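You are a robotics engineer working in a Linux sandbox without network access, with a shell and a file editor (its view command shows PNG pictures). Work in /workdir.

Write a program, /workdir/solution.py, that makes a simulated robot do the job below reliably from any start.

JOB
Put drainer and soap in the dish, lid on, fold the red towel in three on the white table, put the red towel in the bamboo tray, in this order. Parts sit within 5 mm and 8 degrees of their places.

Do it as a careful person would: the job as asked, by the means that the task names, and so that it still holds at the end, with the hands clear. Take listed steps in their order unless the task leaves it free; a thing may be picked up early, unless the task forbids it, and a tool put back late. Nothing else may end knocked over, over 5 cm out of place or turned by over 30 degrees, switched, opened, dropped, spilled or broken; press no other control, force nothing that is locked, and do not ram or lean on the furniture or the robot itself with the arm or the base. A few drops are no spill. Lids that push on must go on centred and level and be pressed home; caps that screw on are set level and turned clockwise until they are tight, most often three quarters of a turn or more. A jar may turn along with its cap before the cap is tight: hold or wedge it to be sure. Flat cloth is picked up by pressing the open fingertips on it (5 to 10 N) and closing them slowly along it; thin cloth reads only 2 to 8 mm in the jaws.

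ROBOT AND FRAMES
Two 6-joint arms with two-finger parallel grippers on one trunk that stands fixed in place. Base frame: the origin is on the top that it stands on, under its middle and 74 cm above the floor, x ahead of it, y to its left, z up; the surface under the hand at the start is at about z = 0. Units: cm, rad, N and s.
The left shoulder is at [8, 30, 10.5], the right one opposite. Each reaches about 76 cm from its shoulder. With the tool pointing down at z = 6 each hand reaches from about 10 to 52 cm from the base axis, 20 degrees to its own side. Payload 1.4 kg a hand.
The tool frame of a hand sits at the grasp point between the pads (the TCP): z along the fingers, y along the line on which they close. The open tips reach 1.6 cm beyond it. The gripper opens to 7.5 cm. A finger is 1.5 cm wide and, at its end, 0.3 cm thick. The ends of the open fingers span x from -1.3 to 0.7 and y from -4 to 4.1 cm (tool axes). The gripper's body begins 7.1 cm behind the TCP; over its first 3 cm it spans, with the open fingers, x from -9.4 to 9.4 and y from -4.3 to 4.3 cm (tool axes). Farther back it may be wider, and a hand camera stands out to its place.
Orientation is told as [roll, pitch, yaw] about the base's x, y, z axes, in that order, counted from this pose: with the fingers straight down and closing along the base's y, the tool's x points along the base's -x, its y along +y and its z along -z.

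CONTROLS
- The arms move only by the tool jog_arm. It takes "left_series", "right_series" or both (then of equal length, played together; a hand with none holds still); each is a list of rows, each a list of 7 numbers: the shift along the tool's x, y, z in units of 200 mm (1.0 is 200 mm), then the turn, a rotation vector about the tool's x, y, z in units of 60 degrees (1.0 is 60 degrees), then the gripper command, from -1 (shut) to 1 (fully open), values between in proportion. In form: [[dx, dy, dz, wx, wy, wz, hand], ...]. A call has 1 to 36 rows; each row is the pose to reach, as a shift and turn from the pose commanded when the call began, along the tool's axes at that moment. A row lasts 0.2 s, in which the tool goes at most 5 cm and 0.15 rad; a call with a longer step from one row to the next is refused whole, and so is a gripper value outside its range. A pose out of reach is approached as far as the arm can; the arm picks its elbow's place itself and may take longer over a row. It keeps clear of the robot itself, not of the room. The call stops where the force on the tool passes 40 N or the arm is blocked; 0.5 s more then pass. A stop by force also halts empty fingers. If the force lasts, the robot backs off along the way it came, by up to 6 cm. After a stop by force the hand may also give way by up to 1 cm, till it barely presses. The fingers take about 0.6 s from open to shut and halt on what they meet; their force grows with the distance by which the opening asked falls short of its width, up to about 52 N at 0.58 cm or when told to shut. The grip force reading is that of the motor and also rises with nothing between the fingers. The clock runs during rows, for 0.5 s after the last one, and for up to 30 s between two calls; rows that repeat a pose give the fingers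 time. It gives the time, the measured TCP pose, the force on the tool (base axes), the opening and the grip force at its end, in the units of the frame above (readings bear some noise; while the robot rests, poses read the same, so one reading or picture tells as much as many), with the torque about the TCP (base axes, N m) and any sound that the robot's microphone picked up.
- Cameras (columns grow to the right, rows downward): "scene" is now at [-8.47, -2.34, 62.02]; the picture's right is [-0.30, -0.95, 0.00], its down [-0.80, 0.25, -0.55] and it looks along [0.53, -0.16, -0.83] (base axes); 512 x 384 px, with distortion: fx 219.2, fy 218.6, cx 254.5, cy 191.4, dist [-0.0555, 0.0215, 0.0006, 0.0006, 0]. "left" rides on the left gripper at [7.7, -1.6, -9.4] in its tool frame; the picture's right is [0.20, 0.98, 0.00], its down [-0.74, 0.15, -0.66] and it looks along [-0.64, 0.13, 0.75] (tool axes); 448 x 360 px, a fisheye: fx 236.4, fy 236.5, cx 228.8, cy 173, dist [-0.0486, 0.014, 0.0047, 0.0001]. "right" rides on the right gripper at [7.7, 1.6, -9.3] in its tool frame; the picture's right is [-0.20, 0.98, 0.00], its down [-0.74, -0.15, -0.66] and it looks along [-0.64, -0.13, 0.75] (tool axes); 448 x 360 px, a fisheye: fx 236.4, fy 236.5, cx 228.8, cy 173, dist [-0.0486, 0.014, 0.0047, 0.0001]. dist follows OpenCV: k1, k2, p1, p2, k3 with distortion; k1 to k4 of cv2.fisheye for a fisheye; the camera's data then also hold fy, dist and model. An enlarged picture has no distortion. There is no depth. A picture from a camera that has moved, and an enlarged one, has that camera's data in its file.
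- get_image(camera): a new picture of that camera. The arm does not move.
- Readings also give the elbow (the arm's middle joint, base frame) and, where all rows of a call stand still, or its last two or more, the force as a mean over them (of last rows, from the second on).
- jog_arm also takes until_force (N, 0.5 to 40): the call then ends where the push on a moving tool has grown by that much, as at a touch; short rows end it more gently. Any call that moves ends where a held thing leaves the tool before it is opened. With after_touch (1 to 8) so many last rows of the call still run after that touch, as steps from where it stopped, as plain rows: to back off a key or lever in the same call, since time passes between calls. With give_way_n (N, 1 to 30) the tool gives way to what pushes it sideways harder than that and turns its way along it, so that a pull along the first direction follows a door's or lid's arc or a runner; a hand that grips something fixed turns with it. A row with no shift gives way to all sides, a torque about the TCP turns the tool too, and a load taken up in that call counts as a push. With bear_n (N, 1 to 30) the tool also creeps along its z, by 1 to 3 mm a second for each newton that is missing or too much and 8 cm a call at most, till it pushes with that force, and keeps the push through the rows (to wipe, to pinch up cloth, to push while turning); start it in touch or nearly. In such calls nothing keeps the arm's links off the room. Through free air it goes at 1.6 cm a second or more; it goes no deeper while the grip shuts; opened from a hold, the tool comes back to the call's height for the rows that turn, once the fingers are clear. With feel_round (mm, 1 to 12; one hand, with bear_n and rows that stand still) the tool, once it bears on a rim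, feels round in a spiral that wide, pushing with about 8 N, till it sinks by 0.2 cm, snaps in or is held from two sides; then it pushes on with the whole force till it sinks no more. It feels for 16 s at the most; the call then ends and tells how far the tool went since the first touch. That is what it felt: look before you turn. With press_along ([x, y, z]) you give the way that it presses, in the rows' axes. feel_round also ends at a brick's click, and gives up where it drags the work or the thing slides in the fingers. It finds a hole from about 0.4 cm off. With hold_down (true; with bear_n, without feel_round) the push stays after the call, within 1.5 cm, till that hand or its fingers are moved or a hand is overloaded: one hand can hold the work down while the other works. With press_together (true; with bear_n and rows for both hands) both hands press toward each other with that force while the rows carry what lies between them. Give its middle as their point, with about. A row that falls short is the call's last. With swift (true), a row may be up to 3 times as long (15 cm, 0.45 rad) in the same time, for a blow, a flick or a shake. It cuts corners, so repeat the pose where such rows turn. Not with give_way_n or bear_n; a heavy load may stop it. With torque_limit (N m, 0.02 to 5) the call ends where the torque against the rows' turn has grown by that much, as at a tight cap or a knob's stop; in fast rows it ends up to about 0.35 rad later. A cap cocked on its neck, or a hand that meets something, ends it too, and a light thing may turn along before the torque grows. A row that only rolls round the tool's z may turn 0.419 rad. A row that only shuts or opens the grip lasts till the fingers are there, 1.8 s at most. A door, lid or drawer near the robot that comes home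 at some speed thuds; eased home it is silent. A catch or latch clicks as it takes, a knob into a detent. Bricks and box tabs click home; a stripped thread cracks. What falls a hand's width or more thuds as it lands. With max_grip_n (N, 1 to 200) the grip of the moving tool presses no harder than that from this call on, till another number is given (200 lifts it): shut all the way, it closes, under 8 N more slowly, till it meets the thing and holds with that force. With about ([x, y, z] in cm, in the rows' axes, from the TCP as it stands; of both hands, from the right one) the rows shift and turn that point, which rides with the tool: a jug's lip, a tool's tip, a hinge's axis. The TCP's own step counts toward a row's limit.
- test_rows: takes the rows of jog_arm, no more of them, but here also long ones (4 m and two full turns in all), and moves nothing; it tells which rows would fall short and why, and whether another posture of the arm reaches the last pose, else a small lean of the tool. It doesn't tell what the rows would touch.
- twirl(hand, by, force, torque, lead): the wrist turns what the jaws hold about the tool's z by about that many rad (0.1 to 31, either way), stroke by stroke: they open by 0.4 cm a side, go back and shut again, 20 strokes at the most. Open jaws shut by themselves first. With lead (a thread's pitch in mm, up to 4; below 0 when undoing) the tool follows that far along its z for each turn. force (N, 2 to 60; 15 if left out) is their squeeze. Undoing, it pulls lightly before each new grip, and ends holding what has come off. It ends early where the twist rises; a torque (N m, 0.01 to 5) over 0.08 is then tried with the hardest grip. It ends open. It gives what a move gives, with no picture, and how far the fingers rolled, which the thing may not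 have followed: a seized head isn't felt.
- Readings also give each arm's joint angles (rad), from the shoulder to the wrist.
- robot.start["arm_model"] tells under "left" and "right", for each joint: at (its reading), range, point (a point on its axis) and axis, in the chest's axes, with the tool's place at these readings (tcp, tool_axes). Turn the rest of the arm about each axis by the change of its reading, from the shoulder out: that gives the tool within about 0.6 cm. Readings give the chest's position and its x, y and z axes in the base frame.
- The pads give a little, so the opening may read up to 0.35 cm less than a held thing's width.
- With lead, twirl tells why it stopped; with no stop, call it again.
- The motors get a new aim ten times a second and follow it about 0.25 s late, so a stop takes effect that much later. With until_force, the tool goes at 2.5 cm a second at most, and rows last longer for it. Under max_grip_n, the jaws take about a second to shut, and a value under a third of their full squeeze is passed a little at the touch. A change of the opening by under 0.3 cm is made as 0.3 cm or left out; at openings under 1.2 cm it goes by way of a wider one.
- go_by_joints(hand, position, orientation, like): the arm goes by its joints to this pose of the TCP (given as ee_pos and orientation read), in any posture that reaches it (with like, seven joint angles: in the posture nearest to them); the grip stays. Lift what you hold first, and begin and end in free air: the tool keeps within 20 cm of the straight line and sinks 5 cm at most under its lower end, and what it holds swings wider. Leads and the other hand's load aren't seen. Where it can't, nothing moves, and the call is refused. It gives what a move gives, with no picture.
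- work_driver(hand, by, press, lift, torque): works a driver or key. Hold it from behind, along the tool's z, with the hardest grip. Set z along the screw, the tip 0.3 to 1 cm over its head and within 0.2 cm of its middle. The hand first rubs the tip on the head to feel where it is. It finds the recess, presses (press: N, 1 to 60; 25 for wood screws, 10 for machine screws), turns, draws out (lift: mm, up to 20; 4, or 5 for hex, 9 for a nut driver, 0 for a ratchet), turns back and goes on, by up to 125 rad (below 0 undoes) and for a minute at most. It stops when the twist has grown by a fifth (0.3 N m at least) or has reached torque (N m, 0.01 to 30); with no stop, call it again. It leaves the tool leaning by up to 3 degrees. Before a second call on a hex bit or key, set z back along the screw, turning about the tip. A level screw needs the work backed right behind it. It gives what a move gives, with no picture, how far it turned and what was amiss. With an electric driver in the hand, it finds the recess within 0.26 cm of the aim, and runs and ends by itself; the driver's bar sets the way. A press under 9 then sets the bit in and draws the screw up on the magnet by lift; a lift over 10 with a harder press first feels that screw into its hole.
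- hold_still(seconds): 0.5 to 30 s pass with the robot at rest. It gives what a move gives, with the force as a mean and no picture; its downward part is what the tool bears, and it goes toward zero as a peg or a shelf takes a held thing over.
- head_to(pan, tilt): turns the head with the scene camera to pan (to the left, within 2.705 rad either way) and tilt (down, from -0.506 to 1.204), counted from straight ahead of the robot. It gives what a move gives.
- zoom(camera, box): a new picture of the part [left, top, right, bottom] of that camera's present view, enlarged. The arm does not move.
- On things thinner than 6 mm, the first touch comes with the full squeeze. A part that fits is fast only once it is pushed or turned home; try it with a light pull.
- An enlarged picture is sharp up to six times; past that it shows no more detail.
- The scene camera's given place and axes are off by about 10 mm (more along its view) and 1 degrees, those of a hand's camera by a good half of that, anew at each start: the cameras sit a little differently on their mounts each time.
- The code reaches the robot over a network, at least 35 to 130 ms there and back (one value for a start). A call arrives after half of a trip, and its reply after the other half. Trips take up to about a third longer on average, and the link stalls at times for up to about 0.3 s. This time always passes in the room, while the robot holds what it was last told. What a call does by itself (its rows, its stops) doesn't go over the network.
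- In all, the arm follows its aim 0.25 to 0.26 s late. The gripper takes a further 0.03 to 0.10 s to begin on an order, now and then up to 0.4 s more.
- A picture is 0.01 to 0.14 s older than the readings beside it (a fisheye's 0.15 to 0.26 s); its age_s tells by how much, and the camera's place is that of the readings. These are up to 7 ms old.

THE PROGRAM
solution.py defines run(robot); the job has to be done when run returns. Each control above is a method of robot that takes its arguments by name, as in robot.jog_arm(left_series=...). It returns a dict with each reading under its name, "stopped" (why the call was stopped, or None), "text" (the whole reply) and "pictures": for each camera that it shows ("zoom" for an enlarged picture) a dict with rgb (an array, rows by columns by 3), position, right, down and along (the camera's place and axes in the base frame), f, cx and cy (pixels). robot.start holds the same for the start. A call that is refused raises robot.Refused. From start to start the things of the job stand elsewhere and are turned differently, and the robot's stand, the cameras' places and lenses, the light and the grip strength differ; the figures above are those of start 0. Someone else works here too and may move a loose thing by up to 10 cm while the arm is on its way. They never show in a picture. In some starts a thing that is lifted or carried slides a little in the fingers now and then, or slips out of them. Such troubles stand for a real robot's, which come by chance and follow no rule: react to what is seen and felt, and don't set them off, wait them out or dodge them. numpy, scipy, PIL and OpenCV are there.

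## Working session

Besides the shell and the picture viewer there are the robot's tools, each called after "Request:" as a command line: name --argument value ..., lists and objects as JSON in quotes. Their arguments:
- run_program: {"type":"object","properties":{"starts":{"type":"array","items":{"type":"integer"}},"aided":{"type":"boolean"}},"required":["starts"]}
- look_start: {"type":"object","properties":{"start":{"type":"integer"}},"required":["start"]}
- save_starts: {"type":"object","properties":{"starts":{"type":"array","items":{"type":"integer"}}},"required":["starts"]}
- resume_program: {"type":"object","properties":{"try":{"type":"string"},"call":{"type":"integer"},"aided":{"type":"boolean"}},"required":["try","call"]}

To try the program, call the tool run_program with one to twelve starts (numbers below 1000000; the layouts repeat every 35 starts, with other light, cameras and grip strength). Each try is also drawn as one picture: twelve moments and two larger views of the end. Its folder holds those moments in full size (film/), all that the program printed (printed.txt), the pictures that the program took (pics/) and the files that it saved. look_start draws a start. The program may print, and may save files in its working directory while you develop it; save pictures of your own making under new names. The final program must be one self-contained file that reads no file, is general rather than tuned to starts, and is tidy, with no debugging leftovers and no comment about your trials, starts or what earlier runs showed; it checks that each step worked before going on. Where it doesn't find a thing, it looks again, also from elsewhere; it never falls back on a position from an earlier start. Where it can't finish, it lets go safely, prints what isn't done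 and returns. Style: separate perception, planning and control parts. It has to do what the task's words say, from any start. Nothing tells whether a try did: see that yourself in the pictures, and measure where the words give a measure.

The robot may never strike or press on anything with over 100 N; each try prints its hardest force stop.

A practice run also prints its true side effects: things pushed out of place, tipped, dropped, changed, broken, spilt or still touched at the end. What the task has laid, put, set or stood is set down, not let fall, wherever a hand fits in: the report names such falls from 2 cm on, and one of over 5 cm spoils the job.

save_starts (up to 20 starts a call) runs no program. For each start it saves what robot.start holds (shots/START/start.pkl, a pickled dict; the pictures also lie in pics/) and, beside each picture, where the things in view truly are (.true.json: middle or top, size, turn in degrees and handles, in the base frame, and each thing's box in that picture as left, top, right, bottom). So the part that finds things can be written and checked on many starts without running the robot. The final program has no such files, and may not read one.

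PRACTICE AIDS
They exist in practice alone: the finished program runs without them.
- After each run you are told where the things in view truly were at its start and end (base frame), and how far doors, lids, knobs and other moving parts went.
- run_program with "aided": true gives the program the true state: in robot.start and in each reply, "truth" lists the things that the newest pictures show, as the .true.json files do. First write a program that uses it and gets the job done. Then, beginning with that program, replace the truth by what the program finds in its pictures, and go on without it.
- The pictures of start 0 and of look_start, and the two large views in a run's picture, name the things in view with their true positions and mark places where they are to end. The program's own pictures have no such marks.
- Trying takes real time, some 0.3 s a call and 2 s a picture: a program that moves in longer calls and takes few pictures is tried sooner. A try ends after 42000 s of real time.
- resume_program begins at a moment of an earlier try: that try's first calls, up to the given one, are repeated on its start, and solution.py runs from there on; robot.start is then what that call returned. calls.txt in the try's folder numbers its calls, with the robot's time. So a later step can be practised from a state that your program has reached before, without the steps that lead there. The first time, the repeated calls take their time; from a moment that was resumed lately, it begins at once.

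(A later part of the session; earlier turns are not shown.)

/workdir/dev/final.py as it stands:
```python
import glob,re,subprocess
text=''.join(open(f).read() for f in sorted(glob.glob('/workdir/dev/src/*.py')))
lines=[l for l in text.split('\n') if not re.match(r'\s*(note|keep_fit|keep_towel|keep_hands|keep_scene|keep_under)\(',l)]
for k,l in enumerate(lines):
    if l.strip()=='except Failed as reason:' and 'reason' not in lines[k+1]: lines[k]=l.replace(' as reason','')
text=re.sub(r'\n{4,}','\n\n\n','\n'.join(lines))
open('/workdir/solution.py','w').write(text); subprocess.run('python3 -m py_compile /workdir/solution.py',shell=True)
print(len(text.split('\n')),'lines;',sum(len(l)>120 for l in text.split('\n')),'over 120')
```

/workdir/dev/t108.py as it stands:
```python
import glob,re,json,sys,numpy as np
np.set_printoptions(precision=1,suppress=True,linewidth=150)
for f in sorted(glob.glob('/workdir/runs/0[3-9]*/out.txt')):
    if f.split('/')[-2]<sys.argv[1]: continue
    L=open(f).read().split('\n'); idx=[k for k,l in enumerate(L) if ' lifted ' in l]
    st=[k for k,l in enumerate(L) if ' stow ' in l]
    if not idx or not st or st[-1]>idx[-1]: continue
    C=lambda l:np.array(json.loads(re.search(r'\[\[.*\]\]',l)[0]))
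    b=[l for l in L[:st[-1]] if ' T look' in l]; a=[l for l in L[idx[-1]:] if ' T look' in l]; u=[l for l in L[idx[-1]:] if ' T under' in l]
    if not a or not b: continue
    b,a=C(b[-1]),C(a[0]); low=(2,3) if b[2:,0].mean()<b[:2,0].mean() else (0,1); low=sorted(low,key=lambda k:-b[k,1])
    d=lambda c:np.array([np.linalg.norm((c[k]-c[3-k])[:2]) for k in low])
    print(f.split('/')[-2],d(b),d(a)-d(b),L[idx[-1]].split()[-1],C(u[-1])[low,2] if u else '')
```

Request:
run_program --starts '[610,1030,1065,575,606,613,1098,1116,1042,1002,1076,1110]' --aided true

```text
start 610: the program ran to its end; ended at 291 s after 234 calls; force stops 0; side effects: none; picture: runs/077_start610/film.png
truly, at the start (base frame, cm): teal soap dish middle [33.1, -3.9, 0.7], turned 49.0 degrees; slatted soap drainer middle [33.8, -18.1, 0.7], turned -114.0 degrees; purple soap bar middle [19.1, 7.4, 1.0], turned 137.0 degrees; teal china lid middle [17.1, -12.9, 3.2], turned -118.0 degrees; red towel middle [41.1, 22.0, 2.0], its own corners [[55.2, 18.4, 0.8], [43.4, 28.8, 0.3], [26.9, 34.8, 4.1], [38.3, 9.1, 0.3]], 29% lying open; white table top [36.2, 25.1, 0.0], turned 46.0 degrees; bamboo tray middle [62.5, 46.9, 1.4], turned 65.0 degrees
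truly, at the end (base frame, cm): teal soap dish middle [33.1, -3.9, 0.7], turned 49.0 degrees; teal china lid middle [33.3, -4.0, 3.7], turned -131.0 degrees; red towel middle [62.9, 45.0, 1.7], its own corners [[80.0, 46.1, 1.9], [53.2, 57.3, 1.3], [47.2, 42.9, 0.9], [73.1, 33.6, 0.9]], 34% lying open; white table top [36.2, 25.1, 0.0], turned 46.0 degrees; bamboo tray inside top [61.5, 45.3, 0.6], turned 63.0 degrees
The job is done.

start 1030: the program ran to its end; ended at 283 s after 222 calls; force stops 0; side effects: none; picture: runs/077_start1030/film.png
truly, at the start (base frame, cm): teal soap dish middle [33.1, -3.9, 0.7], turned 49.0 degrees; slatted soap drainer middle [33.8, -18.1, 0.7], turned -114.0 degrees; purple soap bar middle [19.1, 7.4, 1.0], turned 137.0 degrees; teal china lid middle [17.1, -12.9, 3.2], turned -118.0 degrees; red towel middle [41.1, 22.0, 2.0], its own corners [[55.2, 18.4, 0.8], [43.4, 28.8, 0.3], [26.9, 34.8, 4.1], [38.3, 9.1, 0.3]], 29% lying open; white table top [36.2, 25.1, 0.0], turned 46.0 degrees; bamboo tray middle [62.5, 46.9, 1.4], turned 65.0 degrees
truly, at the end (base frame, cm): teal soap dish middle [33.6, -4.5, 0.7], turned 48.0 degrees; teal china lid middle [33.7, -4.6, 3.7], turned -132.0 degrees; red towel middle [62.1, 44.7, 1.7], its own corners [[79.4, 44.6, 2.7], [53.0, 57.1, 2.5], [45.3, 42.7, 0.9], [72.3, 31.9, 0.9]], 35% lying open; white table top [36.2, 25.1, 0.0], turned 46.0 degrees; bamboo tray inside top [62.0, 46.4, 0.6], turned 61.0 degrees
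The job is done.

start 1065: the program ran to its end; ended at 321 s after 237 calls; force stops 0; side effects: none; picture: runs/077_start1065/film.png
truly, at the start (base frame, cm): teal soap dish middle [33.1, -3.9, 0.7], turned 49.0 degrees; slatted soap drainer middle [33.8, -18.1, 0.7], turned -114.0 degrees; purple soap bar middle [19.1, 7.4, 1.0], turned 137.0 degrees; teal china lid middle [17.1, -12.9, 3.2], turned -118.0 degrees; red towel middle [41.1, 22.0, 2.0], its own corners [[55.2, 18.4, 0.8], [43.4, 28.8, 0.3], [26.9, 34.8, 4.1], [38.3, 9.1, 0.3]], 29% lying open; white table top [36.2, 25.1, 0.0], turned 46.0 degrees; bamboo tray middle [62.5, 46.9, 1.4], turned 65.0 degrees
truly, at the end (base frame, cm): teal soap dish middle [33.8, -4.6, 0.7], turned 44.0 degrees; teal china lid middle [33.9, -4.8, 3.7], turned -136.0 degrees; red towel middle [62.0, 44.5, 1.5], its own corners [[80.1, 44.4, 1.7], [54.0, 58.3, 0.9], [44.7, 42.6, 1.0], [71.2, 32.6, 0.9]], 37% lying open; white table top [36.2, 25.1, 0.0], turned 46.0 degrees; bamboo tray inside top [61.8, 46.1, 0.6], turned 61.0 degrees
The job is done.

start 575: the program ran to its end; ended at 1406 s after 755 calls; force stops 0; side effects: none; picture: runs/077_start575/film.png
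truly, at the start (base frame, cm): teal soap dish middle [33.1, -3.9, 0.7], turned 49.0 degrees; slatted soap drainer middle [33.8, -18.1, 0.7], turned -114.0 degrees; purple soap bar middle [19.1, 7.4, 1.0], turned 137.0 degrees; teal china lid middle [17.1, -12.9, 3.2], turned -118.0 degrees; red towel middle [41.1, 22.0, 2.0], its own corners [[55.2, 18.4, 0.8], [43.4, 28.8, 0.3], [26.9, 34.8, 4.1], [38.3, 9.1, 0.3]], 29% lying open; white table top [36.2, 25.1, 0.0], turned 46.0 degrees; bamboo tray middle [62.5, 46.9, 1.4], turned 65.0 degrees
truly, at the end (base frame, cm): teal soap dish middle [33.9, -5.0, 0.7], turned 45.0 degrees; teal china lid middle [34.0, -5.1, 3.7], turned -135.0 degrees; red towel middle [61.7, 43.7, 1.7], its own corners [[45.3, 41.6, 1.3], [73.6, 38.3, 0.9], [79.1, 45.7, 1.9], [51.5, 56.3, 0.9]], 35% lying open; white table top [36.2, 25.1, 0.0], turned 46.0 degrees; bamboo tray inside top [61.5, 46.0, 0.6], turned 63.0 degrees
The job is done.

start 606: the program ran to its end; ended at 294 s after 245 calls; force stops 0; side effects: none; picture: runs/077_start606/film.png
truly, at the start (base frame, cm): teal soap dish middle [34.6, -25.5, 0.7], turned 72.0 degrees; slatted soap drainer middle [49.2, -49.5, 0.7], turned -12.0 degrees; purple soap bar middle [45.3, -29.5, 1.0], turned -122.0 degrees; teal china lid middle [28.7, -46.7, 3.2], turned 32.0 degrees; red towel middle [35.5, -2.6, 2.0], its own corners [[44.3, 8.5, 0.7], [30.2, 1.8, 0.3], [24.2, -3.8, 3.5], [45.8, -10.3, 0.3]], 28% lying open; white table top [29.1, -3.2, 0.0], turned 84.0 degrees; bamboo tray inside top [37.8, 25.1, 0.6], turned 81.0 degrees; bamboo tray middle [37.8, 25.1, 1.4], turned 81.0 degrees; succulent middle [-5.5, -60.7, 5.3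], turned 84.0 degrees
truly, at the end (base frame, cm): teal soap dish middle [35.1, -25.7, 0.7], turned 72.0 degrees; teal china lid middle [35.2, -25.8, 3.7], turned 72.0 degrees; red towel middle [37.4, 24.1, 1.7], its own corners [[53.2, 28.8, 2.8], [23.9, 33.0, 1.4], [23.3, 16.0, 0.9], [50.8, 16.1, 0.9]], 33% lying open; white table top [29.1, -3.2, 0.0], turned 84.0 degrees; bamboo tray inside top [37.0, 25.0, 0.6], turned 80.0 degrees; bamboo tray middle [37.0, 25.0, 1.4], turned 80.0 degrees
The job is done.

start 613: the program ran to its end; ended at 293 s after 223 calls; force stops 0; side effects: none; picture: runs/077_start613/film.png
truly, at the start (base frame, cm): teal soap dish middle [18.1, 5.5, 0.7], turned -46.0 degrees; slatted soap drainer middle [27.9, -25.8, 0.7], turned -3.0 degrees; purple soap bar middle [34.7, -7.1, 1.0], turned 20.0 degrees; teal china lid middle [15.6, -14.8, 3.2], turned 23.0 degrees; red towel middle [42.0, 17.7, 1.9], its own corners [[54.4, 25.1, 0.5], [39.0, 24.3, 0.3], [31.1, 19.7, 2.8], [49.9, 6.6, 0.3]], 29% lying open; white table top [29.5, 22.6, 0.0], turned 56.0 degrees; bamboo tray inside top [54.7, 51.1, 0.6], turned 65.0 degrees; bamboo tray middle [54.7, 51.1, 1.4], turned 65.0 degrees
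truly, at the end (base frame, cm): teal soap dish middle [17.8, 5.3, 0.7], turned -46.0 degrees; teal china lid middle [17.9, 5.3, 3.7], turned -46.0 degrees; red towel middle [55.2, 49.0, 1.8], its own corners [[71.0, 47.0, 2.9], [45.9, 61.9, 1.4], [39.8, 49.0, 1.9], [63.3, 35.5, 0.9]], 32% lying open; white table top [29.5, 22.6, 0.0], turned 56.0 degrees; bamboo tray inside top [54.5, 50.1, 0.6], turned 63.0 degrees
The job is done.

start 1098: the program ran to its end; ended at 468 s after 309 calls; force stops 0; side effects: none; picture: runs/077_start1098/film.png
truly, at the start (base frame, cm): teal soap dish middle [40.8, -10.2, 0.7], turned 46.0 degrees; slatted soap drainer middle [23.8, -20.0, 0.7], turned -139.0 degrees; purple soap bar middle [31.1, -2.5, 1.0], turned 8.0 degrees; teal china lid middle [24.4, 5.7, 3.2], turned -136.0 degrees; red towel middle [41.0, 24.7, 2.0], its own corners [[53.4, 22.7, 1.7], [41.3, 29.7, 0.3], [22.2, 31.5, 0.3], [39.2, 12.3, 0.5]], 31% lying open; white table top [33.5, 28.7, 0.0], turned 54.0 degrees; bamboo tray inside top [53.1, 50.0, 0.6], turned 34.0 degrees; bamboo tray middle [53.1, 50.0, 1.4], turned 34.0 degrees
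truly, at the end (base frame, cm): teal soap dish middle [40.8, -10.2, 0.7], turned 46.0 degrees; teal china lid middle [41.1, -10.2, 3.7], turned -134.0 degrees; red towel middle [51.1, 48.2, 1.5], its own corners [[53.0, 32.6, 0.9], [35.9, 55.6, 1.5], [49.8, 64.7, 1.0], [66.1, 40.7, 1.2]], 36% lying open; white table top [33.5, 28.7, 0.0], turned 54.0 degrees; bamboo tray inside top [53.4, 49.4, 0.6], turned 33.0 degrees
The job is done.

start 1116: the program ran to its end; ended at 277 s after 210 calls; force stops 0; side effects: none; picture: runs/077_start1116/film.png
truly, at the start (base frame, cm): teal soap dish middle [16.5, -13.5, 0.7], turned -15.0 degrees; slatted soap drainer middle [36.0, 2.1, 0.7], turned 9.0 degrees; purple soap bar middle [29.8, 14.1, 1.0], turned 44.0 degrees; teal china lid middle [8.8, 12.9, 3.2], turned -20.0 degrees; red towel middle [50.6, 12.9, 2.0], its own corners [[61.6, 3.2, 1.1], [55.4, 18.3, 0.3], [41.9, 31.0, 0.9], [42.4, 2.5, 0.3]], 30% lying open; white table top [45.2, 27.8, 0.0], turned 34.0 degrees; bamboo tray inside top [70.4, 37.1, 0.6], turned 54.0 degrees; bamboo tray middle [70.4, 37.1, 1.4], turned 54.0 degrees
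truly, at the end (base frame, cm): teal soap dish middle [16.5, -13.5, 0.7], turned -15.0 degrees; teal china lid middle [16.6, -13.6, 3.7], turned -15.0 degrees; red towel middle [69.0, 35.9, 1.9], its own corners [[84.9, 33.2, 1.7], [60.5, 49.4, 3.1], [53.3, 38.0, 0.9], [76.3, 21.3, 0.9]], 31% lying open; white table top [45.2, 27.8, 0.0], turned 34.0 degrees; bamboo tray inside top [70.2, 36.7, 0.6], turned 54.0 degrees
The job is done.

start 1042: the program ran to its end; ended at 291 s after 234 calls; force stops 0; side effects: none; picture: runs/077_start1042/film.png
truly, at the start (base frame, cm): teal soap dish middle [37.1, -43.3, 0.7], turned 68.0 degrees; slatted soap drainer middle [53.7, -29.5, 0.7], turned -57.0 degrees; purple soap bar middle [50.9, -17.5, 1.0], turned 160.0 degrees; teal china lid middle [25.6, -24.8, 3.2], turned -76.0 degrees; red towel middle [37.8, 2.7, 2.0], its own corners [[46.5, 9.6, 3.8], [36.9, 10.8, 0.3], [18.3, 3.7, 0.3], [38.0, -9.8, 0.3]], 29% lying open; white table top [27.3, 1.2, 0.0], turned 83.0 degrees; bamboo tray inside top [41.6, 25.1, 0.6], turned 67.0 degrees; bamboo tray middle [41.6, 25.1, 1.4], turned 67.0 degrees
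truly, at the end (base frame, cm): teal soap dish middle [37.5, -43.4, 0.7], turned 69.0 degrees; teal china lid middle [37.8, -43.3, 3.7], turned -111.0 degrees; red towel middle [42.0, 23.7, 1.5], its own corners [[58.2, 26.7, 1.3], [30.5, 36.1, 2.2], [26.6, 19.3, 0.9], [54.1, 11.5, 0.9]], 35% lying open; white table top [27.3, 1.2, 0.0], turned 83.0 degrees; bamboo tray inside top [41.6, 25.3, 0.6], turned 67.0 degrees; bamboo tray middle [41.6, 25.3, 1.4], turned 67.0 degrees
The job is done.

start 1002: the program ran to its end; ended at 282 s after 216 calls; force stops 0; side effects: none; picture: runs/077_start1002/film.png
truly, at the start (base frame, cm): teal soap dish middle [40.7, -32.2, 0.7], turned 68.0 degrees; slatted soap drainer middle [54.8, -23.7, 0.7], turned -55.0 degrees; purple soap bar middle [40.3, -18.0, 1.0], turned 157.0 degrees; teal china lid middle [19.0, -24.3, 3.2], turned 99.0 degrees; red towel middle [36.9, 2.7, 1.9], its own corners [[49.1, 10.4, 0.3], [33.4, 8.9, 0.4], [17.2, -0.2, 3.1], [43.8, -9.5, 0.3]], 32% lying open; white table top [31.4, 6.0, 0.0], turned 81.0 degrees; bamboo tray inside top [47.0, 38.8, 0.6], turned 67.0 degrees; bamboo tray middle [47.0, 38.8, 1.4], turned 67.0 degrees
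truly, at the end (base frame, cm): teal soap dish middle [40.4, -31.9, 0.7], turned 70.0 degrees; teal china lid middle [40.3, -31.9, 3.7], turned 70.0 degrees; red towel middle [48.2, 37.3, 1.6], its own corners [[63.8, 36.4, 0.9], [38.8, 50.3, 1.2], [32.2, 34.6, 0.9], [58.7, 24.8, 0.9]], 34% lying open; white table top [31.4, 6.0, 0.0], turned 81.0 degrees; bamboo tray inside top [48.1, 39.1, 0.6], turned 70.0 degrees
The job is done.

start 1076: the program ran to its end; ended at 314 s after 257 calls; force stops 0; side effects: none; picture: runs/077_start1076/film.png
truly, at the start (base frame, cm): teal soap dish middle [26.8, 7.2, 0.7], turned 145.0 degrees; slatted soap drainer middle [42.6, -14.2, 0.7], turned -50.0 degrees; purple soap bar middle [32.8, -5.0, 1.0], turned -18.0 degrees; teal china lid middle [21.4, -15.1, 3.2], turned 0.0 degrees; red towel middle [49.5, 18.4, 2.1], its own corners [[63.7, 17.4, 0.6], [49.8, 25.3, 0.3], [42.3, 27.7, 3.6], [48.5, 5.8, 0.3]], 25% lying open; white table top [41.7, 24.4, 0.0], turned 47.0 degrees; bamboo tray inside top [70.5, 52.0, 0.6], turned 40.0 degrees; bamboo tray middle [70.5, 52.0, 1.4], turned 40.0 degrees
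truly, at the end (base frame, cm): teal soap dish middle [26.8, 7.2, 0.7], turned 145.0 degrees; teal china lid middle [27.1, 7.3, 3.7], turned -35.0 degrees; red towel middle [69.7, 51.1, 1.8], its own corners [[85.0, 44.7, 0.9], [65.9, 67.4, 0.9], [53.9, 55.9, 0.9], [72.9, 34.5, 0.9]], 35% lying open; white table top [41.7, 24.4, 0.0], turned 47.0 degrees
The job is done.

start 1110: the program ran to its end; ended at 305 s after 235 calls; force stops 0; side effects: none; picture: runs/077_start1110/film.png
truly, at the start (base frame, cm): teal soap dish middle [40.1, -33.0, 0.7], turned -32.0 degrees; slatted soap drainer middle [50.9, -3.3, 0.7], turned -68.0 degrees; purple soap bar middle [40.4, -15.5, 1.0], turned -3.0 degrees; teal china lid middle [23.5, -23.4, 3.2], turned -118.0 degrees; red towel middle [36.5, 8.3, 1.9], its own corners [[47.4, 16.9, 0.3], [32.1, 13.7, 0.3], [26.8, 10.2, 3.6], [44.5, -2.5, 0.3]], 28% lying open; white table top [26.9, 9.5, 0.0], turned 84.0 degrees; bamboo tray inside top [39.4, 36.4, 0.6], turned 84.0 degrees; bamboo tray middle [39.4, 36.4, 1.4], turned 84.0 degrees
truly, at the end (base frame, cm): teal soap dish middle [40.4, -32.7, 0.7], turned -32.0 degrees; teal china lid middle [40.5, -32.8, 3.7], turned 147.0 degrees; red towel middle [41.0, 36.4, 1.7], its own corners [[56.1, 42.7, 3.1], [27.0, 44.2, 2.8], [26.4, 28.3, 0.9], [55.3, 28.5, 0.9]], 32% lying open; white table top [26.9, 9.5, 0.0], turned 84.0 degrees; bamboo tray inside top [40.4, 37.1, 0.6], turned 87.0 degrees
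The job is done.
```

```bash
cd /workdir && cp dev/final_052.py solution.py; cd dev; python3 t108.py 077; python3 t109.py 077 2>&1 | head -8; grep -H "failed\|CRASH\|FAILED\| ! \|missed \[[lr]" ../runs/077_*/out.txt | cut -c18-130 | grep -v "not where it should"
```

```text
077_start1002 [14.2 15. ] [ 2.9 -2.9] {left:0.85,right:1.22} [6.8 7.3]
077_start1030 [17.2 16. ] [-0.7 -1.4] {left:0.94,right:0.90} [6.9 6.2]
077_start1042 [17.1 16.9] [ 0.1 -1.1] {left:0.90,right:0.90} [7.5 6.4]
077_start1065 [19.  15.5] [-0.9 -0.7] {left:0.95,right:1.03} [6.9 5.5]
077_start1076 [16.5 15.6] [0.3 0.4] {left:1.06,right:1.14} [7.9 6.8]
077_start1098 [16.5 13. ] [0.2 2.4] {left:0.92,right:0.97} [6.5 7. ]
077_start1110 [16.1 14.7] [-0.2 -0.5] {left:0.87,right:0.75} [6.4 7.9]
077_start1116 [16.4 15.9] [-2.8 -1.2] {left:0.86,right:1.07} [6.5 6.8]
077_start575 [17.6 16.9] [-2.  -7.8] {left:0.88,right:1.12} [7.8 2.9]
077_start606 [17.3 14.9] [-0.3 -2. ] {left:0.84,right:0.96} [6.7 7.9]
077_start610 [17.6 16.3] [-2.3 -2. ] {left:0.90,right:0.96} [6.2 4.2]
077_start613 [16.6 15.2] [-2.6 -1.2] {left:0.76,right:0.92} [6.8 6.3]
12 12
[[-1.6 -0.  16.7 -0.7 -0.1 12.9 15.2]
 [-1.4  0.  16.8 -0.5 -0.1 13.7 15.7]
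 [-0.8  0.1 17.6 -0.1  0.  15.  16.3]
 [ 0.1  0.1 17.7 -0.   0.1 15.7 16.6]
 [ 0.5  0.2 18.1  0.   0.3 16.3 17.3]
 [ 1.1  0.3 18.3  0.1  0.7 16.9 18.2]
 [ 1.3  0.4 18.5  0.1  0.8 16.9 18.8]]
575/out.txt:94 79s/213 failed the lid has slipped
575/out.txt:118 102s/258 ! jog_arm stopped in row 4 (right hand): the held thing left the tool; the commanded pos
575/out.txt:118 102s/258 failed carrying the lid was cut short
575/out.txt:140 121s/305 failed the lid has slipped
575/out.txt:203 193s/541 failed the fingers get no hold of the towel
575/out.txt:204 196s/548 ! jog_arm  [right hand out of reach, approached as far as the arm can: row 9 (row 9: joi
575/out.txt:245 305s/1098 ! jog_arm stopped in row 23 (left hand): the held thing left the tool; the commanded po
575/out.txt:245 305s/1098 failed the towel has slipped or caught
575/out.txt:428 713s/2850 ! jog_arm stopped in row 8 (right hand): the held thing left the tool; the commanded po
575/out.txt:428 713s/2850 failed the towel has slipped or caught
```

```bash
cd /workdir/dev && cp -r src src_077; R=../runs/077_start575; grep "aimed\|pinch \|pressed\|coax\| under\|lifted\| stow " $R/out.txt | tail -13 | cut -c1-170; cat t107.py; cat t91.py
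```

```text
661 1260s/5582 lifted {left:0.34,right:0.58}
682 1307s/5808 stow -11.50 5.79 [56.32,16.71,2.81] [0.27,0.56]
701 1334s/5851 stow -11.50 1.11 [55.91,15.16,2.73] [0.29,0.48]
701 1334s/5851 pinch left [27.21,37.84] 0.29 0.16
702 1340s/5857 pinch right [21.51,15.56] 0.48 0.61
705 1345s/5863 aimed left [0.82,-0.21] 0.93
706 1345s/5864 aimed right [-2.58,2.21] 0.93
709 1350s/5877 coax left 0.82 [-5.70,-3.10,-0.50]
711 1352s/5884 pressed {left:[[4.09,-0.9,1.03],[-2.00,1.90,8.80]],right:[[3.44,-1.5,2.31],[-0.80,-4.00,5.20]]}
713 1356s/5911 lifted {left:0.88,right:1.12}
716 1357s/5921 T under [[32.5,38.5,7.8],[23.6,13.2,2.9],[30.2,9.0,0.5],[40.1,35.7,0.3]] 0.22 11.50
716 1357s/5921 under [0.94,0.94,0.71,-0.36,-0.94,-0.94,-0.94,-0.94]
716 1357s/5921 under [0.55,-0.94,-0.94,-0.94,-0.94,-0.94,-0.94,-0.94]
# clean runs: stack before the carry, head check, end: t107.py RUNPREFIX
from lib import *
ims=[]
for d in sorted(glob.glob(f'/workdir/runs/{sys.argv[1]}_*')):
    F=sorted(glob.glob(d+'/pics/*.png')); kind=[f.split('_')[-1][:-4] for f in F]
    red=lambda f: colour_mask(cv2.imread(f)[...,::-1].astype(np.float32)/255,'red').mean()
    r=max(k for k in range(len(F)-2) if kind[k] in HANDS and kind[k+1]=='scene' and any(kind[j]=='right' for j in range(k-2,k+1)))
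    a=r
    while kind[a] in HANDS: a-=1
    e=max(k for k in range(len(F)-5,len(F)) if kind[k]=='zoom' and red(F[k])>0.07)
    for k in (a,r+2,e): ims.append(label(cv2.resize(cv2.imread(F[k]),(300,225)),d[-3:]+' '+os.path.basename(F[k])[:3]))
show(ims,6)
# towel pictures of a clean run: t91.py RUNDIR [first-index]
from lib import *
d='/workdir/runs/'+sys.argv[1]+'/pics/'; ims=[]
for f in sorted(glob.glob(d+'*.png')):
    k=int(os.path.basename(f)[:3])
    if k<int(sys.argv[2]): continue
    im=cv2.imread(f); red=colour_mask(im[...,::-1].astype(np.float32)/255,'red').mean()
    if red>0.07 and 'scene' not in f: ims.append(label(cv2.resize(im,(400,300)),os.path.basename(f)))
print(len(ims)); show(ims[:25],5)
```

```bash
cd /workdir/dev && python3 final.py && python3 unused.py; cp /workdir/solution.py final_078.py; wc /workdir/solution.py; awk 'length>120' /workdir/solution.py | head; python3 -m py_compile /workdir/solution.py && echo ok
```

```text
2906 lines; 0 over 120
UNDEFINED follow 370 ROW_SHIFT
UNDEFINED follow 370 ROW_TURN
[]
[(1516, 'def footprint(shape, pose, margin=0.3):'), (1547, 'feet = footprint(shape, (places, rots))'), (1621, 'return Obstacles(scene, without=(shape,)).gap(*footprint(shape, (at_height(position, -20.0) + shifts, rot), 0.'), (2905, 'print("Not done: " + "; ".join(undone) + "." if undone else "The job is done.")')]
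  2905  17660 149107 /workdir/solution.py
ok
```

```bash
cd /workdir; ls; ls dev/src
```

```text
__pycache__
dev
pics
runs
shots
solution.py
start0
10_head.py
20_geom.py
30_control.py
40_percep.py
42_things.py
44_scene.py
45_towel.py
50_plan.py
52_plan_parts.py
54_plan_towel.py
56_plan_tray.py
60_job.py
62_job_towel.py
70_run.py
```

```bash
cd /workdir
grep -n "truth\|SPY\|note(" solution.py | head
```

```text
(no output)
```

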